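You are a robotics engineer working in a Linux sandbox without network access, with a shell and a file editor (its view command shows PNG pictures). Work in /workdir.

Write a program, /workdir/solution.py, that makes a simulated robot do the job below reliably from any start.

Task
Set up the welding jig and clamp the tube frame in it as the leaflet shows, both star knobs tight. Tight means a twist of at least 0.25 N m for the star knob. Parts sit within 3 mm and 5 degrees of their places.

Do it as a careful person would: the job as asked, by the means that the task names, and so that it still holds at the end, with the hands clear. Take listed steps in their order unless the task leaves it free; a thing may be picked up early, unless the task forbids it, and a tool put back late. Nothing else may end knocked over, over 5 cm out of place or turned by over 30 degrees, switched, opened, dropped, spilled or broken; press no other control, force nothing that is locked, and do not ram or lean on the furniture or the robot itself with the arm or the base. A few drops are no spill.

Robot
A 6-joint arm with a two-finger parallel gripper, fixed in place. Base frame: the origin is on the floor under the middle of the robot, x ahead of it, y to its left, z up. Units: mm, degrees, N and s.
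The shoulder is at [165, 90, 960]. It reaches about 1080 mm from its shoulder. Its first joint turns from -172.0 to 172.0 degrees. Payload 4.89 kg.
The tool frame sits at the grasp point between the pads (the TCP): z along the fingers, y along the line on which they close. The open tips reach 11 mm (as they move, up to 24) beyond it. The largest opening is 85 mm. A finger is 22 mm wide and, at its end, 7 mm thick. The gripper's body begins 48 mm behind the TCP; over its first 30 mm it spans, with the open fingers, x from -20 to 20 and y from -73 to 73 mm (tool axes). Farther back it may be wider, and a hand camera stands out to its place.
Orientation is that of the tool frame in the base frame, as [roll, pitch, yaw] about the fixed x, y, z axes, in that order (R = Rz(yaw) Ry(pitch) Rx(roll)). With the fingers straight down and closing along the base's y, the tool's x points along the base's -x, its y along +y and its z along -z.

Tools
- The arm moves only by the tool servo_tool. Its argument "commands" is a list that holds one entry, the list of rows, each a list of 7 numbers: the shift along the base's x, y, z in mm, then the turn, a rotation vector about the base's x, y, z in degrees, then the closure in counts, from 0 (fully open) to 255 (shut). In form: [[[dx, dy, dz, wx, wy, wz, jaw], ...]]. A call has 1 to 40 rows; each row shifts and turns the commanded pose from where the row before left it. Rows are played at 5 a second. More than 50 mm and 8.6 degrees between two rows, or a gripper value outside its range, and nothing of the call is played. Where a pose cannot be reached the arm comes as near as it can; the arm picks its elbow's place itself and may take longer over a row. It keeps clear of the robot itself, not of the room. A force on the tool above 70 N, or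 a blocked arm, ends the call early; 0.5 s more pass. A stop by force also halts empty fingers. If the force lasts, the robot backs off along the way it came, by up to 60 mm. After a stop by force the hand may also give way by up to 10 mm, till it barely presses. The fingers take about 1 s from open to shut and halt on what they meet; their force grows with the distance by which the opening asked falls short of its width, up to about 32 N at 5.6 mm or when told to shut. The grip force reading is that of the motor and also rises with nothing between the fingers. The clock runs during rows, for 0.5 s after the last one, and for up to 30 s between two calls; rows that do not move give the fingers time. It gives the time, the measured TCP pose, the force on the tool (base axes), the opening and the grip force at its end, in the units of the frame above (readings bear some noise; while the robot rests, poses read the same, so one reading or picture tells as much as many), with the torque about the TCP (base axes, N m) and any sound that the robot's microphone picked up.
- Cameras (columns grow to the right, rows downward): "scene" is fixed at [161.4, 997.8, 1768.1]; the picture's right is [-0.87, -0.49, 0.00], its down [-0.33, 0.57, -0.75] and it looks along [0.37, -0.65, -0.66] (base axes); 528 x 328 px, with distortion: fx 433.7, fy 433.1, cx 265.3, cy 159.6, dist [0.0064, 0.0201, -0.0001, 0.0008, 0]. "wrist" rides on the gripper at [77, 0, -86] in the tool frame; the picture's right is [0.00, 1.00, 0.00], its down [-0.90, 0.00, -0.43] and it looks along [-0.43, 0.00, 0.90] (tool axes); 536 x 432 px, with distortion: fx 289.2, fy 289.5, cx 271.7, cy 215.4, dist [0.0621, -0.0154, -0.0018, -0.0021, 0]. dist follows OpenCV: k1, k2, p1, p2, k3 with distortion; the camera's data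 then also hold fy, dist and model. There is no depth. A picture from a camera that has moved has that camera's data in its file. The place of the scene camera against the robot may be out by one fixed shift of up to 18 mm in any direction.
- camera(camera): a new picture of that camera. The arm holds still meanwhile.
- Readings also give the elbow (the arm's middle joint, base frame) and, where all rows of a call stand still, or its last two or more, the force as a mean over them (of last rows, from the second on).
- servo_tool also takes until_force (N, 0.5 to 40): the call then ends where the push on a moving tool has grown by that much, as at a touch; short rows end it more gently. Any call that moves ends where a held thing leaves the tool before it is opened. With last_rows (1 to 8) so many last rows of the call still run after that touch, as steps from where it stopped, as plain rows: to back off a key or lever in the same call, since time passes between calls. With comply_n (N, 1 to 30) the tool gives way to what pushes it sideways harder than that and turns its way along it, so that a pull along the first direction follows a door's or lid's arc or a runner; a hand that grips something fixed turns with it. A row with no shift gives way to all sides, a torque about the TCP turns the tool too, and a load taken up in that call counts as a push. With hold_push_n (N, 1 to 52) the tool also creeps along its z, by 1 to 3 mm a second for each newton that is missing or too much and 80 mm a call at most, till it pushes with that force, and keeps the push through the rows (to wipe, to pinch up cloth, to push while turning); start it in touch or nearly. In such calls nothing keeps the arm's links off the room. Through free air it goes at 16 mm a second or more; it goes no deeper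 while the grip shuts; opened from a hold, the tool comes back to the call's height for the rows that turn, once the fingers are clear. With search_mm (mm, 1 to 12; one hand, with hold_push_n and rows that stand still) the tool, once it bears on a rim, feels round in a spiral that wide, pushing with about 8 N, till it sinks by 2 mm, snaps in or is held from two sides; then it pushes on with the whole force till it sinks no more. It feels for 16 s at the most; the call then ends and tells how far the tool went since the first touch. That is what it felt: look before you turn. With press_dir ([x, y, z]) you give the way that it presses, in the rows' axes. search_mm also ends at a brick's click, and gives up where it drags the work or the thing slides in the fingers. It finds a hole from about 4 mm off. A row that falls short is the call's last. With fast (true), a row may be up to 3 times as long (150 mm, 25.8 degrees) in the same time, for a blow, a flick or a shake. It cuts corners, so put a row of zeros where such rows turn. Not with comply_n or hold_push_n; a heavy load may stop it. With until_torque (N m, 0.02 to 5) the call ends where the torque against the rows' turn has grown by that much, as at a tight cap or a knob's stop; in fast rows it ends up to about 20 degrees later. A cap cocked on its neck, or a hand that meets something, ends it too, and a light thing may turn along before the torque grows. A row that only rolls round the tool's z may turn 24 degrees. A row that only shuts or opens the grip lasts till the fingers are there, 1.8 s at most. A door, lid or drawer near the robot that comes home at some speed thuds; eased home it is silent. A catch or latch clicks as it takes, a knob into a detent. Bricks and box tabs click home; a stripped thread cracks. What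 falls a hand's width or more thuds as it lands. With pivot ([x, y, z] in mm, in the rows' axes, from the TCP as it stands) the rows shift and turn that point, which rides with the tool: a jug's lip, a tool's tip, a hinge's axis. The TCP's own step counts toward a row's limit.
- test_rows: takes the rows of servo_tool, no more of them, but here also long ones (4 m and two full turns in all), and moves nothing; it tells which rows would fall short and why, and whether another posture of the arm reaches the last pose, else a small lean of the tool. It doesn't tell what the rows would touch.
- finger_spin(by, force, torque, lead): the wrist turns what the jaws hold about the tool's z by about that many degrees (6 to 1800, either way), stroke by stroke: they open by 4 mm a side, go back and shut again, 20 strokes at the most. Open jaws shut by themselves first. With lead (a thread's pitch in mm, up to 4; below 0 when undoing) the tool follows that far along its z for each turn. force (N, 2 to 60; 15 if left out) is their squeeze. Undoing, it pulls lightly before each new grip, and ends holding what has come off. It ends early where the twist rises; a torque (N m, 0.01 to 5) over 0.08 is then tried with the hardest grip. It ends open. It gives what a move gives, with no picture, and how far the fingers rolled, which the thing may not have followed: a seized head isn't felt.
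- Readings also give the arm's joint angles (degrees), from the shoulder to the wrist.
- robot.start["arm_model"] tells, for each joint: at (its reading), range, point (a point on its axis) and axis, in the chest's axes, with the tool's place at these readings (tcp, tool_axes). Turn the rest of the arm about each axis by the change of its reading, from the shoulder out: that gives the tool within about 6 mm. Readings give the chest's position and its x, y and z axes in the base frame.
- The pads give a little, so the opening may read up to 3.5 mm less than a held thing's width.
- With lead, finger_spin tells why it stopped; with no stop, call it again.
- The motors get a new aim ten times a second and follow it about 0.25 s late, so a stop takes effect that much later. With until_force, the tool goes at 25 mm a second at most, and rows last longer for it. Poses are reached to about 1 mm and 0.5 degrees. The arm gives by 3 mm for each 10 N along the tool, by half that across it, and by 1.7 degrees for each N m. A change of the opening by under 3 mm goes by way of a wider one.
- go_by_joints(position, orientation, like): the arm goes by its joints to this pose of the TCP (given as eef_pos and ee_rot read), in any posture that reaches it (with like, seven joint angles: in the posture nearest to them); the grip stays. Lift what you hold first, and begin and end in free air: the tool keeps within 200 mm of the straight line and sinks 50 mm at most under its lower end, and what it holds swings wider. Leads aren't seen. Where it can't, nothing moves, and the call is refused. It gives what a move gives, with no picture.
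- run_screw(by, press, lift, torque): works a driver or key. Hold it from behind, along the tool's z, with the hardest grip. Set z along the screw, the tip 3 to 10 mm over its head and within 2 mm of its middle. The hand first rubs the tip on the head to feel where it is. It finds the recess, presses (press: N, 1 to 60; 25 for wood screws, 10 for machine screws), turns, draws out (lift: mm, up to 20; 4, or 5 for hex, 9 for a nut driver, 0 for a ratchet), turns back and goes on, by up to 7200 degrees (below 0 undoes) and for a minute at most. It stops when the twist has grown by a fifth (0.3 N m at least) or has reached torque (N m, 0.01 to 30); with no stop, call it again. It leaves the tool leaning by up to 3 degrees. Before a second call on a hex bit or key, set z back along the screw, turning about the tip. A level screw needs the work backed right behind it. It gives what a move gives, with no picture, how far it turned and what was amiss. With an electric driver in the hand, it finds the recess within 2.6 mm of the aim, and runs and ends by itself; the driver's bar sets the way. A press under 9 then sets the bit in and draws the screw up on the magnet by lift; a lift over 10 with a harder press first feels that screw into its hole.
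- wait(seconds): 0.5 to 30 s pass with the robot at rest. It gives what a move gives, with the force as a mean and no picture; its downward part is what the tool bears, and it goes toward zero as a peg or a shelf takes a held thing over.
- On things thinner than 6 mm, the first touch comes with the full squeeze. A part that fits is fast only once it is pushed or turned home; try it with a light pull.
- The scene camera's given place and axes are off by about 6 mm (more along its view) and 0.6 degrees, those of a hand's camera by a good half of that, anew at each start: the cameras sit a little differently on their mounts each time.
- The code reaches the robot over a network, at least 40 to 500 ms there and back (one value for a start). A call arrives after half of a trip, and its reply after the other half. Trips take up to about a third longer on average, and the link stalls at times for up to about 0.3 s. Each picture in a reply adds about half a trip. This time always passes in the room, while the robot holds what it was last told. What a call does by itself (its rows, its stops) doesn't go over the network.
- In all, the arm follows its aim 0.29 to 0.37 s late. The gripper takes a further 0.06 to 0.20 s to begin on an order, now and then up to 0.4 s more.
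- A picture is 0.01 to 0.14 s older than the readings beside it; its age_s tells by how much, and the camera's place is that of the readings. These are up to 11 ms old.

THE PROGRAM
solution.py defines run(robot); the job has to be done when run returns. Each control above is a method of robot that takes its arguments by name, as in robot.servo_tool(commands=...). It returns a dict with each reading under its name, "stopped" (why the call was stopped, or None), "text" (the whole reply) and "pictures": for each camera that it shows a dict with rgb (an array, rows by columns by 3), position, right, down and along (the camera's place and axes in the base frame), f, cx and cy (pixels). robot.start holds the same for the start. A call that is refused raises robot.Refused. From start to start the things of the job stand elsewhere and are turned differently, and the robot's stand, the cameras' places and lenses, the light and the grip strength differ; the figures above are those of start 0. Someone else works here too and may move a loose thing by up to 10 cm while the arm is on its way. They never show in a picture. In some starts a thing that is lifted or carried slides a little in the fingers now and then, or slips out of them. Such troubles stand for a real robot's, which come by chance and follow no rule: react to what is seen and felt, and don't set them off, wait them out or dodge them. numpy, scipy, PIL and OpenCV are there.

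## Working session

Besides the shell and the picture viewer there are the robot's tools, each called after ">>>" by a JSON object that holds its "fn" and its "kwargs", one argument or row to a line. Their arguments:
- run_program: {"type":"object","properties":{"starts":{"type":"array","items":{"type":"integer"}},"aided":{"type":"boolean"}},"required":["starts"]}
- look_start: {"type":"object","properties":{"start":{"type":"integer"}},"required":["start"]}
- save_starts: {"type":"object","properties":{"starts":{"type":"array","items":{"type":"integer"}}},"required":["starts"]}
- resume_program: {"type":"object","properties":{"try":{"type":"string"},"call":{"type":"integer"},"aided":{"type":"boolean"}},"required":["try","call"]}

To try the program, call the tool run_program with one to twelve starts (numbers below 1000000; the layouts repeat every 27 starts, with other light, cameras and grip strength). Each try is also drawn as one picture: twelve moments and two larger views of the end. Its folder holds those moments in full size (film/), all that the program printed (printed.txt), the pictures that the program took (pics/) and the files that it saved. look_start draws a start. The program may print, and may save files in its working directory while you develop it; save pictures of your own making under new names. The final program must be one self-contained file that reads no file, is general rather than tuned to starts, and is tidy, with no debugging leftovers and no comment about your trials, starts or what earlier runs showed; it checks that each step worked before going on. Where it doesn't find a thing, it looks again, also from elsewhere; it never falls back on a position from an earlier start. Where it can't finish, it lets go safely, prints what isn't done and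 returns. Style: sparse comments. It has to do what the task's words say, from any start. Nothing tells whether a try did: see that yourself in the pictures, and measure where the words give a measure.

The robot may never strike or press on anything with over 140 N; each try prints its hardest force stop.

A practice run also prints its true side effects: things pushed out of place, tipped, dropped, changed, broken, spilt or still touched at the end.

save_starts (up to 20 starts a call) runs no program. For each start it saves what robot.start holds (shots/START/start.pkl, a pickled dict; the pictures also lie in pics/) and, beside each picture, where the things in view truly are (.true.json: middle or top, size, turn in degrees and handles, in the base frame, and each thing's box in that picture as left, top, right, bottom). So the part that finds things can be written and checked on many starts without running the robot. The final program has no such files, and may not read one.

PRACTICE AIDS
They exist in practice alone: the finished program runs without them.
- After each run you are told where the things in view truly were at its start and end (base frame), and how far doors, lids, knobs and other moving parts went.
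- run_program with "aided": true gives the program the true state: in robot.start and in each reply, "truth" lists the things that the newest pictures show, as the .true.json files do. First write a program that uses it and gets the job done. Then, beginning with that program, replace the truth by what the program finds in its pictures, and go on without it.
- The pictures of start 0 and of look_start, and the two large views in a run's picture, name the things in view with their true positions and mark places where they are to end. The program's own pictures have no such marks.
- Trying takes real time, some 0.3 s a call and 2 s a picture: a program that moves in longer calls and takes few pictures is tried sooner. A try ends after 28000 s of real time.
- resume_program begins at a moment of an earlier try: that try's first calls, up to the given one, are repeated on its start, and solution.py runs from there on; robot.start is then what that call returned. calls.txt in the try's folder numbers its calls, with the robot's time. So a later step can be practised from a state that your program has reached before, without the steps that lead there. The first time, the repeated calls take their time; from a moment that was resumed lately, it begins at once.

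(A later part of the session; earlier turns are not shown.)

>>> {"fn": "run_program", "kwargs": {
  "starts": [0,1,2,3,4,5,6,7,8,9,10,11]
}}

```text
start 0: the program ran to its end; ended at 2432 s after 980 calls; force stops 0; side effects: jig locator on the floor; picture: runs/018_start0/film.png
truly, at the start (base frame, mm): stop pin middle [918.0, -245.0, 766.0], turned -56.0 degrees; stop pin middle [576.0, -258.0, 766.0], turned 142.0 degrees; stop pin middle [595.0, -517.0, 766.0], turned -72.0 degrees; stop pin middle [926.0, -174.0, 766.0], turned 36.0 degrees; stop pin middle [878.0, -415.0, 766.0], turned 169.0 degrees; stop pin middle [573.0, -445.0, 766.0], turned -100.0 degrees; long frame tube middle [738.0, 236.0, 752.0], turned -3.0 degrees; short frame tube middle [736.0, 364.0, 752.0], turned 178.0 degrees; locating pin middle [593.0, -140.0, 773.0], turned 41.0 degrees; hinge barrel middle [825.0, -397.0, 751.0], turned 34.0 degrees; bridge clamp middle [732.0, -299.0, 746.0], turned 3.0 degrees; thick washer middle [843.0, -474.0, 745.0], turned 114.0 degrees; long frame tube middle [709.0, 299.0, 752.0], turned 0.0 degrees; short frame tube middle [777.0, 523.0, 752.0], turned 119.0 degrees; locating pin middle [942.0, -352.0, 773.0], turned 96.0 degrees; hinge barrel middle [752.0, -469.0, 751.0], turned -152.0 degrees
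truly, at the end (base frame, mm): stop pin middle [850.0, -100.0, 776.0], turned -38.0 degrees; stop pin middle [800.0, 150.0, 776.0], turned 142.0 degrees; stop pin middle [650.0, 100.0, 776.0], turned -11.0 degrees; stop pin middle [850.0, 100.0, 776.0], turned 57.0 degrees; stop pin middle [650.0, -100.0, 776.0], turned -180.0 degrees; stop pin middle [700.0, -150.0, 776.0], turned -85.0 degrees; long frame tube middle [674.0, 1.0, 784.0], turned 90.0 degrees; short frame tube middle [750.0, -125.0, 784.0], turned 180.0 degrees; locating pin middle [400.0, 78.0, 10.0], turned -148.0 degrees; hinge barrel middle [825.0, -397.0, 751.0], turned 34.0 degrees; bridge clamp middle [732.0, -299.0, 746.0], turned 3.0 degrees; long frame tube middle [826.0, 0.0, 784.0], turned -90.0 degrees; short frame tube middle [751.0, 126.0, 784.0], turned 0.0 degrees; locating pin middle [750.0, 100.0, 783.0], turned -146.0 degrees; hinge barrel middle [752.0, -469.0, 751.0], turned -152.0 degrees; bridge clamp middle [840.0, -277.0, 746.0], turned -15.0 degrees
Not done: no locating pin is to be seen; still to be mounted: locating pin, hinge barrel, hinge barrel, bridge clamp, bridge clamp, washer, washer, star knob, star knob
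calls 980 cpu 1835

start 1: the program ran to its end; ended at 64 s after 42 calls; force stops 0; side effects: none; picture: runs/018_start1/film.png
truly, at the start (base frame, mm): stop pin middle [389.0, -389.0, 766.0], turned -140.0 degrees; stop pin middle [835.0, -446.0, 766.0], turned -25.0 degrees; stop pin middle [711.0, -591.0, 766.0], turned 150.0 degrees; stop pin middle [544.0, -552.0, 766.0], turned -51.0 degrees; stop pin middle [855.0, -396.0, 766.0], turned 31.0 degrees; stop pin middle [393.0, -285.0, 766.0], turned -71.0 degrees; long frame tube middle [554.0, 24.0, 752.0], turned -3.0 degrees; short frame tube middle [484.0, 176.0, 752.0], turned 179.0 degrees; locating pin middle [707.0, -295.0, 773.0], turned -134.0 degrees; hinge barrel middle [390.0, -336.0, 751.0], turned 118.0 degrees; bridge clamp middle [769.0, -667.0, 746.0], turned -175.0 degrees; thick washer middle [367.0, -485.0, 745.0], turned -32.0 degrees; long frame tube middle [612.0, 89.0, 752.0], turned -6.0 degrees; short frame tube middle [532.0, 335.0, 752.0], turned -131.0 degrees; locating pin middle [585.0, -672.0, 773.0], turned 105.0 degrees; hinge barrel middle [755.0, -98.0, 751.0], turned 22.0 degrees
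truly, at the end (base frame, mm): stop pin middle [389.0, -389.0, 766.0], turned -140.0 degrees; stop pin middle [835.0, -446.0, 766.0], turned -25.0 degrees; stop pin middle [711.0, -591.0, 766.0], turned 150.0 degrees; stop pin middle [544.0, -552.0, 766.0], turned -51.0 degrees; stop pin middle [855.0, -396.0, 766.0], turned 31.0 degrees; stop pin middle [393.0, -285.0, 766.0], turned -71.0 degrees; long frame tube middle [554.0, 24.0, 752.0], turned -3.0 degrees; short frame tube middle [484.0, 176.0, 752.0], turned 179.0 degrees; locating pin middle [707.0, -295.0, 773.0], turned -134.0 degrees; hinge barrel middle [390.0, -336.0, 751.0], turned 118.0 degrees; bridge clamp middle [769.0, -667.0, 746.0], turned -175.0 degrees; thick washer middle [367.0, -485.0, 745.0], turned -32.0 degrees; long frame tube middle [612.0, 89.0, 752.0], turned -6.0 degrees; short frame tube middle [532.0, 335.0, 752.0], turned -131.0 degrees; locating pin middle [585.0, -672.0, 773.0], turned 105.0 degrees; hinge barrel middle [755.0, -98.0, 751.0], turned 22.0 degrees
    return _nx.concatenate(arrs, 0, dtype=dtype, casting=casting)
           ~~~~~~~~~~~~~~~^^^^^^^^^^^^^^^^^^^^^^^^^^^^^^^^^^^^^^^
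ValueError: need at least one array to concatenate

calls 42 cpu 16

start 2: the program ran to its end; ended at 2118 s after 837 calls; force stops 0; side effects: none; picture: runs/018_start2/film.png
truly, at the start (base frame, mm): stop pin middle [585.0, 101.0, 766.0], turned -41.0 degrees; stop pin middle [566.0, -253.0, 766.0], turned 37.0 degrees; stop pin middle [694.0, -432.0, 766.0], turned 149.0 degrees; stop pin middle [1002.0, -266.0, 766.0], turned -162.0 degrees; stop pin middle [875.0, -207.0, 766.0], turned 176.0 degrees; stop pin middle [585.0, -164.0, 766.0], turned 175.0 degrees; long frame tube middle [776.0, 237.0, 752.0], turned 3.0 degrees; short frame tube middle [662.0, 496.0, 752.0], turned 172.0 degrees; locating pin middle [605.0, -458.0, 773.0], turned 102.0 degrees; hinge barrel middle [906.0, -118.0, 751.0], turned 88.0 degrees; bridge clamp middle [759.0, -256.0, 746.0], turned 38.0 degrees; thick washer middle [915.0, -271.0, 745.0], turned 11.0 degrees; long frame tube middle [762.0, 317.0, 752.0], turned -3.0 degrees; short frame tube middle [705.0, 403.0, 752.0], turned 25.0 degrees; locating pin middle [796.0, -364.0, 773.0], turned -88.0 degrees; hinge barrel middle [753.0, -385.0, 751.0], turned 20.0 degrees
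truly, at the end (base frame, mm): stop pin middle [850.0, 100.0, 776.0], turned -34.0 degrees; stop pin middle [700.0, -150.0, 776.0], turned 37.0 degrees; stop pin middle [650.0, 100.0, 776.0], turned -137.0 degrees; stop pin middle [650.0, -100.0, 776.0], turned -146.0 degrees; stop pin middle [850.0, -100.0, 776.0], turned -146.0 degrees; stop pin middle [800.0, 150.0, 776.0], turned -147.0 degrees; long frame tube middle [826.0, 0.0, 784.0], turned -90.0 degrees; short frame tube middle [750.0, -126.0, 784.0], turned 180.0 degrees; locating pin middle [750.0, -101.0, 783.0], turned 56.0 degrees; hinge barrel middle [751.0, 100.0, 786.0], turned 13.0 degrees; bridge clamp middle [751.0, 50.0, 803.0], turned 90.0 degrees; thick washer middle [750.0, -50.0, 814.0], turned 7.0 degrees; long frame tube middle [675.0, 0.0, 784.0], turned 90.0 degrees; short frame tube middle [750.0, 126.0, 784.0], turned -1.0 degrees; locating pin middle [750.0, 100.0, 783.0], turned 32.0 degrees; hinge barrel middle [751.0, -101.0, 786.0], turned -26.0 degrees
The frame is clamped in the jig and both knobs are tight.
calls 837 cpu 457

start 3: the program ran to its end; ended at 1768 s after 693 calls; force stops 0; side effects: none; picture: runs/018_start3/film.png
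truly, at the start (base frame, mm): stop pin middle [578.0, -461.0, 766.0], turned -143.0 degrees; stop pin middle [580.0, -262.0, 766.0], turned 141.0 degrees; stop pin middle [623.0, -621.0, 766.0], turned 117.0 degrees; stop pin middle [673.0, -358.0, 766.0], turned -11.0 degrees; stop pin middle [559.0, -318.0, 766.0], turned 156.0 degrees; stop pin middle [573.0, -638.0, 766.0], turned 138.0 degrees; long frame tube middle [798.0, 99.0, 752.0], turned 0.0 degrees; short frame tube middle [783.0, 229.0, 752.0], turned 175.0 degrees; locating pin middle [893.0, -594.0, 773.0], turned -86.0 degrees; hinge barrel middle [969.0, -416.0, 751.0], turned 42.0 degrees; bridge clamp middle [721.0, -447.0, 746.0], turned 2.0 degrees; thick washer middle [903.0, -417.0, 745.0], turned -68.0 degrees; long frame tube middle [759.0, 153.0, 752.0], turned 3.0 degrees; short frame tube middle [688.0, 307.0, 752.0], turned 172.0 degrees; locating pin middle [763.0, -581.0, 773.0], turned -127.0 degrees; hinge barrel middle [891.0, -294.0, 751.0], turned -93.0 degrees
truly, at the end (base frame, mm): stop pin middle [800.0, 0.0, 776.0], turned -159.0 degrees; stop pin middle [850.0, -50.0, 776.0], turned 170.0 degrees; stop pin middle [700.0, -300.0, 776.0], turned 146.0 degrees; stop pin middle [650.0, -250.0, 776.0], turned 5.0 degrees; stop pin middle [850.0, -250.0, 776.0], turned 168.0 degrees; stop pin middle [650.0, -50.0, 776.0], turned -176.0 degrees; long frame tube middle [825.0, -150.0, 784.0], turned -90.0 degrees; short frame tube middle [750.0, -275.0, 784.0], turned -180.0 degrees; locating pin middle [750.0, -250.0, 783.0], turned -146.0 degrees; hinge barrel middle [749.0, -250.0, 786.0], turned -33.0 degrees; bridge clamp middle [750.0, -201.0, 803.0], turned 90.0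 degrees; thick washer middle [750.0, -201.0, 814.0], turned -38.0 degrees; long frame tube middle [675.0, -150.0, 784.0], turned 90.0 degrees; short frame tube middle [750.0, -25.0, 784.0], turned 0.0 degrees; locating pin middle [750.0, -50.0, 783.0], turned -172.0 degrees; hinge barrel middle [751.0, -51.0, 786.0], turned 177.0 degrees
The frame is clamped in the jig and both knobs are tight.
calls 693 cpu 244

start 4: the program ran to its end; ended at 1801 s after 718 calls; force stops 0; side effects: jig washer is still touched; picture: runs/018_start4/film.png
truly, at the start (base frame, mm): stop pin middle [636.0, -259.0, 766.0], turned -66.0 degrees; stop pin middle [570.0, -95.0, 768.0], turned 126.0 degrees; stop pin middle [466.0, -211.0, 766.0], turned -162.0 degrees; stop pin middle [497.0, 90.0, 766.0], turned 177.0 degrees; stop pin middle [889.0, -133.0, 766.0], turned 90.0 degrees; stop pin middle [833.0, -212.0, 766.0], turned 58.0 degrees; long frame tube middle [840.0, 202.0, 752.0], turned -103.0 degrees; short frame tube middle [639.0, 722.0, 752.0], turned 2.0 degrees; locating pin middle [576.0, -313.0, 773.0], turned -135.0 degrees; hinge barrel middle [794.0, -1.0, 751.0], turned 32.0 degrees; bridge clamp middle [621.0, -93.0, 746.0], turned -1.0 degrees; thick washer middle [486.0, -299.0, 745.0], turned -148.0 degrees; long frame tube middle [748.0, 436.0, 752.0], turned 166.0 degrees; short frame tube middle [658.0, 581.0, 752.0], turned 157.0 degrees; locating pin middle [724.0, -220.0, 773.0], turned -25.0 degrees; hinge barrel middle [811.0, -301.0, 751.0], turned 82.0 degrees
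truly, at the end (base frame, mm): stop pin middle [600.0, 50.0, 776.0], turned -52.0 degrees; stop pin middle [550.0, 100.0, 776.0], turned 154.0 degrees; stop pin middle [550.0, 300.0, 776.0], turned -117.0 degrees; stop pin middle [750.0, 300.0, 776.0], turned -168.0 degrees; stop pin middle [750.0, 100.0, 776.0], turned 104.0 degrees; stop pin middle [700.0, 350.0, 776.0], turned 102.0 degrees; long frame tube middle [726.0, 199.0, 784.0], turned -90.0 degrees; short frame tube middle [651.0, 74.0, 784.0], turned -180.0 degrees; locating pin middle [650.0, 99.0, 783.0], turned -169.0 degrees; hinge barrel middle [650.0, 300.0, 786.0], turned 138.0 degrees; bridge clamp middle [650.0, 150.0, 803.0], turned 90.0 degrees; thick washer middle [650.0, 150.0, 851.0], turned -103.0 degrees; long frame tube middle [575.0, 199.0, 784.0], turned 90.0 degrees; short frame tube middle [651.0, 326.0, 784.0], turned -1.0 degrees; locating pin middle [650.0, 300.0, 783.0], turned 95.0 degrees; hinge barrel middle [649.0, 99.0, 786.0], turned 20.0 degrees
Not done: there is no room to put down the washer; there is no room to put down the washer; still to be mounted: washer, washer, star knob, star knob
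calls 718 cpu 459

start 5: the program ran to its end; ended at 1841 s after 735 calls; force stops 0; side effects: none; picture: runs/018_start5/film.png
truly, at the start (base frame, mm): stop pin middle [593.0, -524.0, 766.0], turned 113.0 degrees; stop pin middle [731.0, -254.0, 766.0], turned 9.0 degrees; stop pin middle [737.0, -312.0, 766.0], turned -49.0 degrees; stop pin middle [568.0, -33.0, 766.0], turned 22.0 degrees; stop pin middle [656.0, -573.0, 766.0], turned 77.0 degrees; stop pin middle [708.0, -382.0, 766.0], turned 35.0 degrees; long frame tube middle [706.0, 174.0, 752.0], turned 1.0 degrees; short frame tube middle [715.0, 322.0, 752.0], turned 172.0 degrees; locating pin middle [948.0, -430.0, 773.0], turned -80.0 degrees; hinge barrel middle [889.0, 12.0, 751.0], turned -22.0 degrees; bridge clamp middle [852.0, -342.0, 746.0], turned -13.0 degrees; thick washer middle [777.0, -557.0, 745.0], turned -176.0 degrees; long frame tube middle [837.0, 242.0, 752.0], turned -8.0 degrees; short frame tube middle [696.0, 421.0, 752.0], turned 25.0 degrees; locating pin middle [739.0, -520.0, 750.0], turned 51.0 degrees; hinge barrel middle [583.0, -219.0, 751.0], turned 43.0 degrees
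truly, at the end (base frame, mm): stop pin middle [700.0, -200.0, 776.0], turned 144.0 degrees; stop pin middle [800.0, 100.0, 776.0], turned 83.0 degrees; stop pin middle [850.0, -150.0, 776.0], turned -34.0 degrees; stop pin middle [850.0, 50.0, 776.0], turned 37.0 degrees; stop pin middle [650.0, 50.0, 776.0], turned 125.0 degrees; stop pin middle [650.0, -150.0, 776.0], turned 5.0 degrees; long frame tube middle [825.0, -50.0, 784.0], turned -90.0 degrees; short frame tube middle [750.0, -175.0, 784.0], turned 180.0 degrees; locating pin middle [750.0, 50.0, 783.0], turned -143.0 degrees; hinge barrel middle [749.0, 50.0, 786.0], turned 124.0 degrees; bridge clamp middle [750.0, -100.0, 803.0], turned 90.0 degrees; thick washer middle [750.0, -1.0, 814.0], turned -146.0 degrees; long frame tube middle [674.0, -49.0, 784.0], turned 90.0 degrees; short frame tube middle [750.0, 75.0, 784.0], turned 0.0 degrees; locating pin middle [750.0, -150.0, 783.0], turned -56.0 degrees; hinge barrel middle [751.0, -151.0, 786.0], turned -17.0 degrees
The frame is clamped in the jig and both knobs are tight.
calls 735 cpu 388

start 6: the program ran to its end; ended at 1878 s after 702 calls; force stops 0; side effects: none; picture: runs/018_start6/film.png
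truly, at the start (base frame, mm): stop pin middle [346.0, -491.0, 766.0], turned 95.0 degrees; stop pin middle [121.0, -489.0, 766.0], turned 139.0 degrees; stop pin middle [189.0, -485.0, 766.0], turned -97.0 degrees; stop pin middle [426.0, -541.0, 766.0], turned 134.0 degrees; stop pin middle [469.0, -424.0, 766.0], turned 68.0 degrees; stop pin middle [393.0, -237.0, 766.0], turned -83.0 degrees; long frame tube middle [797.0, -114.0, 752.0], turned -42.0 degrees; short frame tube middle [835.0, 76.0, 752.0], turned 138.0 degrees; locating pin middle [641.0, -576.0, 773.0], turned -68.0 degrees; hinge barrel middle [794.0, -298.0, 751.0], turned -30.0 degrees; bridge clamp middle [251.0, -613.0, 746.0], turned -16.0 degrees; thick washer middle [353.0, -556.0, 745.0], turned -45.0 degrees; long frame tube middle [795.0, -20.0, 752.0], turned -46.0 degrees; short frame tube middle [1026.0, -58.0, 752.0], turned 59.0 degrees; locating pin middle [266.0, -337.0, 773.0], turned 90.0 degrees; hinge barrel middle [412.0, -409.0, 751.0], turned -132.0 degrees
truly, at the end (base frame, mm): stop pin middle [459.0, -318.0, 776.0], turned 111.0 degrees; stop pin middle [459.0, -247.0, 776.0], turned -162.0 degrees; stop pin middle [601.0, -106.0, 776.0], turned -38.0 degrees; stop pin middle [602.0, -389.0, 776.0], turned 164.0 degrees; stop pin middle [743.0, -248.0, 776.0], turned 98.0 degrees; stop pin middle [743.0, -177.0, 776.0], turned -54.0 degrees; long frame tube middle [654.0, -301.0, 784.0], turned -135.0 degrees; short frame tube middle [690.0, -159.0, 784.0], turned -45.0 degrees; locating pin middle [672.0, -176.0, 783.0], turned 34.0 degrees; hinge barrel middle [672.0, -176.0, 786.0], turned 44.0 degrees; bridge clamp middle [565.0, -282.0, 803.0], turned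 45.0 degrees; thick washer middle [636.0, -212.0, 814.0], turned 0.0 degrees; long frame tube middle [548.0, -194.0, 784.0], turned 45.0 degrees; short frame tube middle [512.0, -336.0, 784.0], turned -45.0 degrees; locating pin middle [530.0, -319.0, 783.0], turned 30.0 degrees; hinge barrel middle [530.0, -319.0, 786.0], turned 150.0 degrees
The frame is clamped in the jig and both knobs are tight.
calls 702 cpu 291

start 7: the program ran to its end; ended at 2120 s after 766 calls; force stops 0; side effects: none; picture: runs/018_start7/film.png
truly, at the start (base frame, mm): stop pin middle [785.0, 31.0, 766.0], turned -151.0 degrees; stop pin middle [453.0, 122.0, 752.0], turned 93.0 degrees; stop pin middle [878.0, 46.0, 766.0], turned 16.0 degrees; stop pin middle [397.0, 227.0, 766.0], turned 169.0 degrees; stop pin middle [639.0, -27.0, 766.0], turned 91.0 degrees; stop pin middle [660.0, 429.0, 766.0], turned 63.0 degrees; long frame tube middle [316.0, 576.0, 752.0], turned -144.0 degrees; short frame tube middle [74.0, 619.0, 752.0], turned -14.0 degrees; locating pin middle [897.0, 291.0, 773.0], turned -166.0 degrees; hinge barrel middle [802.0, 412.0, 751.0], turned 19.0 degrees; bridge clamp middle [682.0, 151.0, 746.0], turned 51.0 degrees; thick washer middle [878.0, 168.0, 745.0], turned 112.0 degrees; long frame tube middle [263.0, 626.0, 752.0], turned 48.0 degrees; short frame tube middle [295.0, 765.0, 752.0], turned -146.0 degrees; locating pin middle [747.0, -30.0, 773.0], turned 16.0 degrees; hinge barrel middle [530.0, 542.0, 751.0], turned 151.0 degrees
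truly, at the end (base frame, mm): stop pin middle [389.0, 531.0, 776.0], turned -105.0 degrees; stop pin middle [460.0, 247.0, 776.0], turned 42.0 degrees; stop pin middle [530.0, 247.0, 776.0], turned 31.0 degrees; stop pin middle [601.0, 389.0, 776.0], turned -176.0 degrees; stop pin middle [318.0, 389.0, 776.0], turned 76.0 degrees; stop pin middle [460.0, 531.0, 776.0], turned 78.0 degrees; long frame tube middle [406.0, 336.0, 784.0], turned 135.0 degrees; short frame tube middle [371.0, 478.0, 784.0], turned 45.0 degrees; locating pin middle [531.0, 318.0, 783.0], turned -176.0 degrees; hinge barrel middle [531.0, 318.0, 786.0], turned -41.0 degrees; bridge clamp middle [425.0, 424.0, 803.0], turned 135.0 degrees; thick washer middle [495.0, 354.0, 814.0], turned 142.0 degrees; long frame tube middle [512.0, 442.0, 784.0], turned -45.0 degrees; short frame tube middle [549.0, 301.0, 784.0], turned -135.0 degrees; locating pin middle [389.0, 460.0, 783.0], turned 171.0 degrees; hinge barrel middle [389.0, 460.0, 786.0], turned -119.0 degrees
The frame is clamped in the jig and both knobs are tight.
calls 766 cpu 441

start 8: the program ran to its end; ended at 1451 s after 610 calls; force stops 0; side effects: none; picture: runs/018_start8/film.png
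truly, at the start (base frame, mm): stop pin middle [591.0, -173.0, 766.0], turned 91.0 degrees; stop pin middle [711.0, -571.0, 766.0], turned -41.0 degrees; stop pin middle [841.0, -434.0, 766.0], turned -157.0 degrees; stop pin middle [578.0, -399.0, 766.0], turned 81.0 degrees; stop pin middle [897.0, -315.0, 766.0], turned -132.0 degrees; stop pin middle [616.0, -607.0, 766.0], turned -102.0 degrees; long frame tube middle [833.0, 114.0, 752.0], turned 172.0 degrees; short frame tube middle [699.0, 311.0, 752.0], turned 167.0 degrees; locating pin middle [614.0, -305.0, 773.0], turned 73.0 degrees; hinge barrel middle [850.0, -362.0, 751.0], turned 98.0 degrees; bridge clamp middle [733.0, -408.0, 746.0], turned -2.0 degrees; thick washer middle [832.0, -559.0, 745.0], turned 147.0 degrees; long frame tube middle [725.0, 212.0, 752.0], turned 178.0 degrees; short frame tube middle [716.0, 419.0, 752.0], turned 158.0 degrees; locating pin middle [764.0, -596.0, 773.0], turned 126.0 degrees; hinge barrel middle [656.0, -304.0, 751.0], turned 174.0 degrees
truly, at the end (base frame, mm): stop pin middle [850.0, 0.0, 776.0], turned 106.0 degrees; stop pin middle [650.0, 0.0, 776.0], turned -22.0 degrees; stop pin middle [700.0, -251.0, 776.0], turned -144.0 degrees; stop pin middle [800.0, 50.0, 776.0], turned 81.0 degrees; stop pin middle [850.0, -200.0, 776.0], turned -132.0 degrees; stop pin middle [650.0, -200.0, 776.0], turned -72.0 degrees; long frame tube middle [675.0, -100.0, 784.0], turned 90.0 degrees; short frame tube middle [750.0, -226.0, 784.0], turned 180.0 degrees; locating pin middle [750.0, 0.0, 783.0], turned 27.0 degrees; hinge barrel middle [751.0, 0.0, 786.0], turned 38.0 degrees; bridge clamp middle [733.0, -408.0, 746.0], turned -2.0 degrees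; thick washer middle [832.0, -559.0, 745.0], turned 147.0 degrees; long frame tube middle [825.0, -100.0, 784.0], turned -90.0 degrees; short frame tube middle [750.0, 25.0, 784.0], turned 0.0 degrees; locating pin middle [750.0, -200.0, 783.0], turned 81.0 degrees; hinge barrel middle [799.0, -149.0, 782.0], turned -45.0 degrees
Not done: the fingers missed the hinge barrel; still to be mounted: hinge barrel, bridge clamp, bridge clamp, washer, washer, star knob, star knob
calls 610 cpu 367

start 9: the program ran to its end; ended at 1941 s after 760 calls; force stops 0; side effects: none; picture: runs/018_start9/film.png
truly, at the start (base frame, mm): stop pin middle [803.0, -346.0, 766.0], turned 90.0 degrees; stop pin middle [581.0, -184.0, 766.0], turned 121.0 degrees; stop pin middle [577.0, -472.0, 766.0], turned -138.0 degrees; stop pin middle [825.0, -559.0, 766.0], turned -166.0 degrees; stop pin middle [751.0, -345.0, 766.0], turned -155.0 degrees; stop pin middle [573.0, -333.0, 766.0], turned -22.0 degrees; long frame tube middle [780.0, 145.0, 752.0], turned -3.0 degrees; short frame tube middle [726.0, 276.0, 752.0], turned 179.0 degrees; locating pin middle [717.0, -421.0, 773.0], turned -171.0 degrees; hinge barrel middle [832.0, -441.0, 751.0], turned -13.0 degrees; bridge clamp middle [659.0, -646.0, 746.0], turned 2.0 degrees; thick washer middle [982.0, -97.0, 745.0], turned 29.0 degrees; long frame tube middle [750.0, 200.0, 752.0], turned 1.0 degrees; short frame tube middle [705.0, 382.0, 752.0], turned -49.0 degrees; locating pin middle [917.0, -298.0, 773.0], turned -4.0 degrees; hinge barrel middle [622.0, -309.0, 751.0], turned 146.0 degrees
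truly, at the end (base frame, mm): stop pin middle [850.0, -200.0, 776.0], turned 90.0 degrees; stop pin middle [850.0, 0.0, 776.0], turned 135.0 degrees; stop pin middle [650.0, 0.0, 776.0], turned -151.0 degrees; stop pin middle [650.0, -200.0, 776.0], turned -121.0 degrees; stop pin middle [800.0, 50.0, 776.0], turned -125.0 degrees; stop pin middle [700.0, -250.0, 776.0], turned -34.0 degrees; long frame tube middle [825.0, -100.0, 784.0], turned -90.0 degrees; short frame tube middle [750.0, -226.0, 784.0], turned 180.0 degrees; locating pin middle [750.0, 0.0, 783.0], turned 144.0 degrees; hinge barrel middle [750.0, 0.0, 786.0], turned -58.0 degrees; bridge clamp middle [749.0, -49.0, 803.0], turned 90.0 degrees; thick washer middle [750.0, -151.0, 814.0], turned 44.0 degrees; long frame tube middle [675.0, -99.0, 784.0], turned 90.0 degrees; short frame tube middle [750.0, 25.0, 784.0], turned 0.0 degrees; locating pin middle [750.0, -200.0, 783.0], turned -102.0 degrees; hinge barrel middle [751.0, -201.0, 786.0], turned 146.0 degrees
The frame is clamped in the jig and both knobs are tight.
calls 760 cpu 401

start 10: the program ran to its end; ended at 5972 s after 2326 calls; force stops 0; side effects: none; picture: runs/018_start10/film.png
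truly, at the start (base frame, mm): stop pin middle [563.0, -376.0, 766.0], turned -86.0 degrees; stop pin middle [960.0, -413.0, 766.0], turned -42.0 degrees; stop pin middle [670.0, -534.0, 766.0], turned -85.0 degrees; stop pin middle [910.0, -583.0, 766.0], turned 120.0 degrees; stop pin middle [587.0, -55.0, 766.0], turned 8.0 degrees; stop pin middle [569.0, -184.0, 766.0], turned 113.0 degrees; long frame tube middle [736.0, 178.0, 752.0], turned -174.0 degrees; short frame tube middle [974.0, 453.0, 752.0], turned -3.0 degrees; locating pin middle [689.0, -248.0, 773.0], turned -36.0 degrees; hinge barrel middle [926.0, -226.0, 751.0], turned -12.0 degrees; bridge clamp middle [729.0, -393.0, 746.0], turned -5.0 degrees; thick washer middle [745.0, -568.0, 745.0], turned 11.0 degrees; long frame tube middle [727.0, 238.0, 752.0], turned 1.0 degrees; short frame tube middle [749.0, 343.0, 752.0], turned 173.0 degrees; locating pin middle [625.0, -552.0, 773.0], turned 86.0 degrees; hinge barrel middle [941.0, -307.0, 751.0], turned 57.0 degrees
truly, at the end (base frame, mm): stop pin middle [800.0, 100.0, 776.0], turned -34.0 degrees; stop pin middle [650.0, 50.0, 776.0], turned -12.0 degrees; stop pin middle [700.0, -200.0, 776.0], turned -85.0 degrees; stop pin middle [650.0, -150.0, 776.0], turned 150.0 degrees; stop pin middle [850.0, 50.0, 776.0], turned 23.0 degrees; stop pin middle [850.0, -150.0, 776.0], turned 128.0 degrees; long frame tube middle [675.0, -49.0, 784.0], turned 90.0 degrees; short frame tube middle [750.0, 75.0, 784.0], turned 0.0 degrees; locating pin middle [750.0, 50.0, 783.0], turned 83.0 degrees; hinge barrel middle [750.0, -150.0, 786.0], turned 84.0 degrees; bridge clamp middle [751.0, -100.0, 803.0], turned 90.0 degrees; thick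 washer middle [750.0, 0.0, 814.0], turned 41.0 degrees; long frame tube middle [825.0, -50.0, 784.0], turned -90.0 degrees; short frame tube middle [750.0, -175.0, 784.0], turned 0.0 degrees; locating pin middle [750.0, -150.0, 783.0], turned 56.0 degrees; hinge barrel middle [751.0, 51.0, 786.0], turned 161.0 degrees
Not done: no star knob is to be seen; still to be mounted: star knob
calls 2326 cpu 4373

start 11: the program ran to its end; ended at 2127 s after 861 calls; force stops 0; side effects: none; picture: runs/018_start11/film.png
truly, at the start (base frame, mm): stop pin middle [884.0, -384.0, 766.0], turned 60.0 degrees; stop pin middle [584.0, -427.0, 766.0], turned -117.0 degrees; stop pin middle [618.0, -576.0, 766.0], turned -108.0 degrees; stop pin middle [639.0, -293.0, 766.0], turned 173.0 degrees; stop pin middle [788.0, -401.0, 766.0], turned -123.0 degrees; stop pin middle [856.0, -289.0, 766.0], turned -106.0 degrees; long frame tube middle [783.0, 146.0, 752.0], turned 0.0 degrees; short frame tube middle [656.0, 343.0, 752.0], turned 35.0 degrees; locating pin middle [865.0, -626.0, 773.0], turned -120.0 degrees; hinge barrel middle [994.0, -259.0, 751.0], turned 134.0 degrees; bridge clamp middle [733.0, -410.0, 746.0], turned 0.0 degrees; thick washer middle [856.0, -463.0, 745.0], turned -8.0 degrees; long frame tube middle [750.0, 200.0, 752.0], turned 1.0 degrees; short frame tube middle [793.0, 447.0, 752.0], turned 102.0 degrees; locating pin middle [803.0, -308.0, 773.0], turned 163.0 degrees; hinge barrel middle [828.0, -549.0, 751.0], turned 2.0 degrees
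truly, at the end (base frame, mm): stop pin middle [650.0, 0.0, 776.0], turned 75.0 degrees; stop pin middle [700.0, -250.0, 776.0], turned -101.0 degrees; stop pin middle [850.0, -200.0, 776.0], turned -79.0 degrees; stop pin middle [800.0, 50.0, 776.0], turned -97.0 degrees; stop pin middle [850.0, 0.0, 776.0], turned -95.0 degrees; stop pin middle [650.0, -200.0, 776.0], turned -61.0 degrees; long frame tube middle [675.0, -99.0, 784.0], turned 90.0 degrees; short frame tube middle [751.0, 25.0, 784.0], turned 0.0 degrees; locating pin middle [750.0, -200.0, 783.0], turned -180.0 degrees; hinge barrel middle [750.0, -200.0, 786.0], turned 44.0 degrees; bridge clamp middle [749.0, -49.0, 803.0], turned 90.0 degrees; thick washer middle [749.0, -50.0, 814.0], turned -14.0 degrees; long frame tube middle [826.0, -100.0, 784.0], turned -90.0 degrees; short frame tube middle [750.0, -226.0, 784.0], turned -180.0 degrees; locating pin middle [750.0, 0.0, 783.0], turned 104.0 degrees; hinge barrel middle [751.0, 0.0, 786.0], turned 122.0 degrees
The frame is clamped in the jig and both knobs are tight.
calls 861 cpu 403
```

```bash
cd /workdir; ls runs | tail -13; python summ.py 018 | cut -c1-1900; tail -30 runs/018_start1/log.txt | cut -c1-220
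```

```text
017_start25
018_start0
018_start1
018_start10
018_start11
018_start2
018_start3
018_start4
018_start5
018_start6
018_start7
018_start8
018_start9
018_start0 found 20 55INJECT stop pin in 58!injected drop 60recount 60reclaim stop pin [100.0, 100.0, -20.0] 87sto-2 131sto-2 154sto-2 193+long tube@[778,285,752]q0.98 193!fingers missed long tube n n n n 341!row 9: held thing 343recount 420+locating pin@[822,164,786]ax[-1,0.04,-0.01]~q0.48,washer@[777,162,777]q0.88 451+locating pin@[634,-100,773]q0.49 484INJECT locating pin in 487!injected drop 489recount 498reclaim locating pin [0.0, 100.0, -20.0] 579+locating pin@[781,166,782]ax[-0.99,0.02,-0.12]q0.45 611+locating pin@[657,-186,771]ax[-1,0.01,-0.05]~q0.46 697+locating pin@[826,165,783]ax[1,0.04,-0.01]~q0.47 726+locating pin@[707,-181,769]ax[0.99,0,-0.05]~q0.47 733!no locating pin is to be seen 733recount 812+locating pin@[821,164,787]ax[-1,0.04,0.01]~q0.50 841+locating pin@[654,-190,780]ax[-0.98,0.15,-0]~q0.45 859+locating pin@[829,162,782]ax[-0.98,0.13,-0.12]q0.49 937+locating pin@[821,164,790]ax[1,0.04,-0.04]~q0.49 972+locating pin@[656,-188,777]ax[-0.99,0,-0.06]~q0.47 979!no locating pin is to be seen END [0.6, 0.4, 0.8, 0.3] 

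018_start1  

018_start2 found 20 74sto18>-2 95sto-2 113sto17>-2 148sto-2 n n 234INJECT short tube in 237!injected drop 239recount 243forget long tube 245reclaim long tube [75.0, 0.0, 0.0] 249reclaim short tube [0.0, 125.0, 0.0] 255+long tube@[810,-3,784]q0.72,short tube@[730,141,784]q0.75 261+long tube@[810,-3,784]q0.82 261shift short tube 284+short tube@[760,299,752]q0.99 284shift long tube 304+long tube@[762,381,752]q0.97 n n n 560INJECT washer (30, -66) 562!injected drop 564recount 578+washer@[780,-94,777]q0.87 584+washer@[780,-94,776]~q0.92 584make_room washer 584!washer is caught in jig 584take_off washer 590forget washer 607+washer@[700,280,745]q1.00 607take_off bridge clamp 611forget bridge clamp 628+bridge clamp@[741,381,746]q0.98 628make_room washer 628drag washer 641+washer@[780,-77,776]~q0.92 641!washer is caught in jig 641shift washer 663+washer@[781,-279,745]q0.95 685bri14>-0 742shift star knob 765+star knob@[720,280,753]q0.96 785shift star knob 804+star knob@[720,280,753]q0.97 END [0.6, 0.6, 1.5, 0.7, 1.3, 0.3] 

018_start3 found 20 54sto-2 69sto18>-2 132sto18>-2 171INJECT long tube in 174!injected drop 176recount 176reclaim long tube [75.0, 0.0, 0.0] n n n n 353loc-2 440bri14>-0 456INJECT washer in 459!injected drop 461recount 473reclaim washer [0.0, 50.0, 37.0] 539INJECT star knob in 542!injected drop 544recount 556reclaim star knob [0.0, 50.0, 47.0] 568take_off star knob 574forget star knob 591+star knob@[720,129,753]q0.99 602nudge bridge clamp 622nudge bridge clamp END [0.8, 1.1, 0.3, 0.7, 1.4, 0.2] 

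018_start4 found 20 78sto-2 97sto-2 131sto-2 149sto17>-4 n n 243sho3 n n 340loc18>-2 374!row 7: held thing 378+hinge barrel@[799,-319,751]q1.00 384+hinge barrel@[799,-319,751]q1.00 421INJECT bridge clamp in 424!injected drop 426recount 434reclaim bridge clamp [0.0, 50.0, 25.0] 481!row 10: held thin 485+washer@[861,-108,745]q1.00 491+washer@[861,-107,745]q0.98 567shift star knob 590+star knob@[619,480,753]q1.00 600INJECT star knob (-35, 80) 602!injected drop 604recount 621+star knob@[623,279,785]ax[-0,-0,-1]q0.65 627+star knob@[623,279,785]ax[0,0,-1]q0.60 627make_room star knob 627!star knob is caught in jig 627take_off star knob 633forget star knob 639low2 648+star knob@[680,-99,753]q1.00 648shift star knob 661+star knob@[623,279,785]ax[-0,-0,-1]q0.58 661!fingers missed star knob 661shift star knob 674low7 683+star knob@[623,-302,753]ax[0,0,-1]q1.00 683take_off washer 686forget washer 704+washer@[680,-200,745]q1.00 704take_off washer 707forget washer 708!there is no room to put down washer 709!there is no room to put down washer 710!there is no room to put down washer 711!there is no room to put down washer 712!there is no room to put down washer 713!there is no room to put down washer 714!there is no room to put down washer 715!there is no room to put down washer 716!there is no room to put down washer 717!there is no room to put down washer END [0.9, 0.2, 1.4, 1.4, 0.5, 0.5] 718!there is no room to put down washer 

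018_start5 found 20 73sto-2 109sto-2 143sto-2 163+long tube@[769,192,752]q0.98 163!fingers missed long tube n n n n 322loc-2 327shift locating pin 354+locating pin@[699,250,750]ax[-0,-0.99,-0.12]q0.99 354shift locating pin 379+locating pin@[699,231,773]q1.00 392loc-2 403INJECT hinge barrel (-70, 30) 405!injected drop 407recount 417+hinge barrel@[745,-20,783]q1.00 423+hinge barrel@[743,-22,783]q1.00 423shift hinge barrel 446+hinge barrel@[702,231,751]q1.00 507INJECT bridge clamp (30, 0) 509!injected drop 511recount 521+bridge clamp@[781,-49,778]q0.90 527+bridge clamp@[780,-49,796]ax[-0.21,-0,0.98]~q0.96 527shift bridge clamp 545low3 554+bridge clamp@[699,311,746]q0.98 603bri14>-0 679shift star knob 701+star knob@[720,231,753]q0.80 END [0.3, 0.4, 0.2, 0.3, 0.5, 0.6] 

018_start6 found 20 136sto18>-2 158sto18>-2 181+long tube@[851,-133,753]q0.98 181!fingers missed long tube n n 264sho3 n 295!row 16: held thin 299+short tube@[879,-68,753]q0.98 305+short tube@[879,-68,753]q0.99 n 464INJECT bridge clamp (-20, -20, 40) 466!injected drop 468recount 483+bridge clamp@[573,-245,803]q0.86 489+bridge clamp@[573,-245,809]~q0.91 489shift bridge clamp 500!row 10: held thin 502recount 515+bridge clamp@[553,-267,810]ax[-0.03,-1,0]q0.70 521+bridge clamp@[565,-266,798]ax[-0.04,-0.99,-0.14]~q0.87 521shift bridge clamp 547+bridge clamp@[453,-523,746]q0.99 END [0.7, 0.9, 0.6, 0.6, 1.4, 0.1] 

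018_start7 found 20 54sto-2 105sto18>-2 131shift stop pin 151+stop pin@[764,297,752]ax[-0,0.86,0]q0.99 151shift stop pin 173+stop pin@[751,311,766]q1.00 188sto-2 219INJECT long tube (0, -20) 221!injected drop 223!row 6: held thing 225recount 229+long tube@[466,415,784]q0.69 235+long tube@[465,413,784]~q0.82 235shift long tube 258+long tube@[282,608,752]q0.91 n n n 380INJECT locating pin (70, -60) 382!injected drop 384recount 394+locating pin@[615,489,750]ax[-0.93,-0.34,-0.12]q1.00 400+locating pin@[615,488,750]ax[-0.93,-0.34,-0.12]q0.97 426loc18>-4 433shift locating pin 455+locating pin@[269,593,750]ax[-0.86,-0.49,-0.12]q0.99 455shift locating pin 478+locating pin@[270,594,773]q0.93 592INJECT washer (-30, 20) 594!injected drop 596recount 620+washer@[424,382,776]~q0.93 626+washer@[424,381,776]~q0.92 626shift washer 647+washer@[270,594,745]q0.96 END [0.8, 1.1, 0.8, 0.7, 0.4, 0.0] 

018_start8 found 20 77sto-2 113INJECT stop pin (20, 20) 115!injected drop 117recount 119+stop pin@[768,-84,798]ax[0,0,-1]q0.65 125+stop pin@[766,-82,798]q0.77 125shift stop pin 146+stop pin@[641,139,766]q1.00 163sto-2 208sto17>-2 219+long tube@[752,196,753]q0.99 225+long tube@[794,173,753]q0.99 225!long tube is no longer where it was n n n n 409loc-2 440INJECT hinge barrel (30, -90) 442!injected drop 444recount 454+locating pin@[722,-280,750]ax[-0.99,0.08,-0.12]q0.87,hinge barrel@[804,-151,784]ax[-1,-0.01,0]q0.62 460+hinge barrel@[797,-132,783]q1.00 460shift hinge barrel 473+hinge barrel@[796,-131,783]q1.00 473!fingers missed hinge barrel 473shift hinge barrel 486+hinge barrel@[796,-132,783]q1.00 486!fingers missed hinge barrel 486shift hinge barrel 499+hinge barrel@[796,-132,783]q1.00 499!fingers missed hinge barrel 499shift hinge barrel 512+hinge barrel@[796,-132,783]q1.00 512!fingers missed hinge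 barrel 512shift hinge barrel 525+hinge barrel@[796,-132,783]q1.00 525!fingers missed hinge barrel 525shift hinge barrel 538+hinge barrel@[796,-132,783]q1.00 538!fingers missed hinge barrel 538shift hinge barrel 552+hinge barrel@[796,-132,783]q1.00 552!fingers missed hinge barrel 552shift hinge barrel 566+hinge barrel@[796,-132,783]q1.00 566!fingers missed hinge barrel 566shift hinge barrel 568+hinge barrel@[800,-150,784]ax[0.14,-0.99,0]q0.63 574+hinge barrel@[796,-134,783]q1.00 574!hinge barrel is no longer where it was 574shift hinge barrel 587+hinge barrel@[796,-133,783]q1.00 587!fingers missed hinge barrel 587shift hinge barrel 589+hinge barrel@[803,-151,784]ax[-1,-0,0]q0.54 595+hinge barrel@[797,-133,783]q1.00 595!hinge barrel is no longer where it was 595shift hinge barrel 608+hinge barrel@[796,-132,783]q1.00 608!fingers missed hinge barrel END [0.1, 0.8, 0.2, 0.8] 

018_start9 found 20 107sto-2 125sto-2 n 187!row 9: held thing 191+long tube@[748,199,753]q0.99 197+long tube@[748,199,753]q0.99 n n n 318INJECT locating pin (30, 90) 320!injected drop 322recount 332+locating pin@[759,-55,805]q0.59 338+locating pin@[764,-76,782]ax[0.07,-0.99,-0.12]q0.76 338shift locating pin 357+locating pin@[719,179,750]ax[0.86,0.49,-0.12]q0.98 365shift locating pin 367+hinge barrel@[769,208,751]q1.00 387+locating pin@[698,180,773]q1.00 404loc-2 472bri15>0 491bri14>-0 505INJECT washer (40, 50) 507!injected drop 509recount 523+washer@[790,-49,813]q0.86 529+washer@[790,-49,813]q0.87 529shift washer 551+washer@[699,279,745]q1.00 634shift star knob 655+star knob@[719,179,753]q1.00 662INJECT star knob (0, 10) 664!injected drop 666recount 680+star knob@[729,-81,785]q0.79 686+star knob@[730,-78,787]ax[-0.11,-0.25,0.96]~q0.74 686shift star knob 710+star knob@[720,179,753]q1.00 END [0.1, 0.5, 1.6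, 0.6, 0.4, 0.1] 

018_start10 found 20 75sto-2 107sto-2 n n 226INJECT short tube (40, 100, 20) 228!injected drop 230recount 236+short tube@[784,19,809]q0.54 242+short tube@[775,19,801]ax[0.03,1,0.01]~q0.58 242shift short tube 266+short tube@[759,280,752]ax[0,-0.87,0]q0.99 n 299shift short tube 323+short tube@[755,278,752]q0.99 n 404INJECT hinge barrel (100, 0) 406!injected drop 408recount 418+hinge barrel@[956,-44,751]ax[-0.99,0.11,0]q0.67 424+hinge barrel@[956,-45,751]ax[-0.99,0.13,0]q0.73 450shift hinge barrel 468+hinge barrel@[700,218,751]q1.00 474!row 17: held thin 476recount 486+hinge barrel@[711,237,751]ax[0.11,0.99,0]q0.68 492+hinge barrel@[710,236,751]ax[0.07,1,0]q0.80 500shift hinge barrel 510!row 20: held thin 514+hinge barrel@[659,213,751]ax[-0.89,-0.45,0]q0.71 520+hinge barrel@[660,213,751]ax[0.88,0.47,0]q0.75 520shift hinge barrel 542+hinge barrel@[701,230,751]q1.00 659INJECT star knob (-100, 0) 661!injected drop 663recount 749+star knob@[639,-253,789]ax[0,0.82,0.57]~q0.72 767shift star knob 788+star knob@[721,230,753]q1.00 790+star knob@[657,148,788]ax[-0.01,-0.88,0.47]q0.65 806shift star knob 808!star knob is no longer where it was 808recount 896+star knob@[799,-250,783]ax[-0.01,0.79,0.61]~q0.58 902+star knob@[661,-233,790]ax[-0,-0.77,0.63]~q0.50 902shift star knob 904+star knob@[726,-248,788]ax[-0,0.88,0.47]q0.70 910!star knob is no longer where it was 910recount 956+star knob@[859,112,753]q0.45 1004+star knob@[640,-236,787]ax[-0.01,-0.86,-0.51]~q0.65 1056+star knob@[859,113,753]q0.47 1104+star knob@[785,-244,775]ax[-0.01,0.78,0.62]~q0.59 1110+star knob@[663,-233,780]ax[-0,-0.84,-0.54]~q0.54 1110shift star knob 1112!star knob is no longer where it was 1112recount 1198+star knob@[846,-245,776]ax[0.01,0.79,0.62]~q0.55 1290+star knob@[793,-245,777]ax[-0.01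,0.79,0.61]~q0.55 1296+star knob@[661,-233,780]ax[0,-0.84,-0.54]~q0.54 1296shift star knob 1298!star knob is no longer 

018_start11 found 20 143+locating pin@[730,-279,749]ax[-0.99,0.06,-0.12]q0.89 174INJECT long tube (60, 0, 15) 176!injected drop 178recount 178reclaim long tube [75.0, 0.0, 0.0] 184+long tube@[800,-91,784]q0.60 190+long tube@[800,-105,784]ax[1,-0.07,0]q0.67 190shift long tube 215+long tube@[739,-608,752]q0.95 n n n n 396loc-2 460INJECT bridge clamp (0, 30, 20) 462!injected drop 464recount 475+bridge clamp@[751,-71,803]q0.93 481+bridge clamp@[751,-71,803]q0.93 481shift bridge clamp 506+bridge clamp@[699,260,746]q0.98 540shift bridge clamp 569+bridge clamp@[779,180,746]q0.97 624INJECT washer (0, -80) 626!injected drop 628recount 643+washer@[745,-169,777]q0.86 649+washer@[745,-168,777]q0.87 649make_room washer 649!washer is caught in jig 649take_off washer 655forget washer 672+washer@[699,180,745]q1.00 672take_off bridge clamp 675forget bridge clamp 692+bridge clamp@[698,341,746]q0.97 692shift washer 710+washer@[679,120,745]q1.00 740bri15>0 END [0.8, 0.3, 0.8, 0.5, 0.2, 1.0] 

    try: _run(_REC)
         ~~~~^^^^^^
  File "solution.py", line 2058, in run
    job = Job(arm, explore(arm))
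                   ~~~~~~~^^^^^
  File "solution.py", line 1594, in explore
    for rack in Finder(bench, views).find([RACK])[:1]:
                ~~~~~~~~~~~~~~~~~~~~~~~~~^^^^^^^^
  File "solution.py", line 896, in find
    thing = self.identify(view, pixel, radius, [k for k in kinds if k.colour == colour or k is KNOB], lost)
  File "solution.py", line 803, in identify
    options += [self.snap(thing) for thing in fits if thing.kind in lost or thing is best]
                ~~~~~~~~~^^^^^^^
  File "solution.py", line 760, in snap
    align(trial, views, freedoms, self.edges, reaches, 0.2, Thing.contours)
    ~~~~~^^^^^^^^^^^^^^^^^^^^^^^^^^^^^^^^^^^^^^^^^^^^^^^^^^^^^^^^^^^^^^^^^^
  File "solution.py", line 598, in align
    points, pixels, normals = contour(thing, view)
                              ~~~~~~~^^^^^^^^^^^^^
  File "solution.py", line 514, in contours
    return tuple(np.vstack(pair) for pair in zip(self.outline(view), self.rims(view)))
                                                                     ~~~~~~~~~^^^^^^
  File "solution.py", line 505, in rims
    return np.vstack(points), np.vstack(pixels), np.vstack([outward_normals(rim) for rim in pixels])
           ~~~~~~~~~^^^^^^^^
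    return _nx.concatenate(arrs, 0, dtype=dtype, casting=casting)
           ~~~~~~~~~~~~~~~^^^^^^^^^^^^^^^^^^^^^^^^^^^^^^^^^^^^^^^
ValueError: need at least one array to concatenate
```

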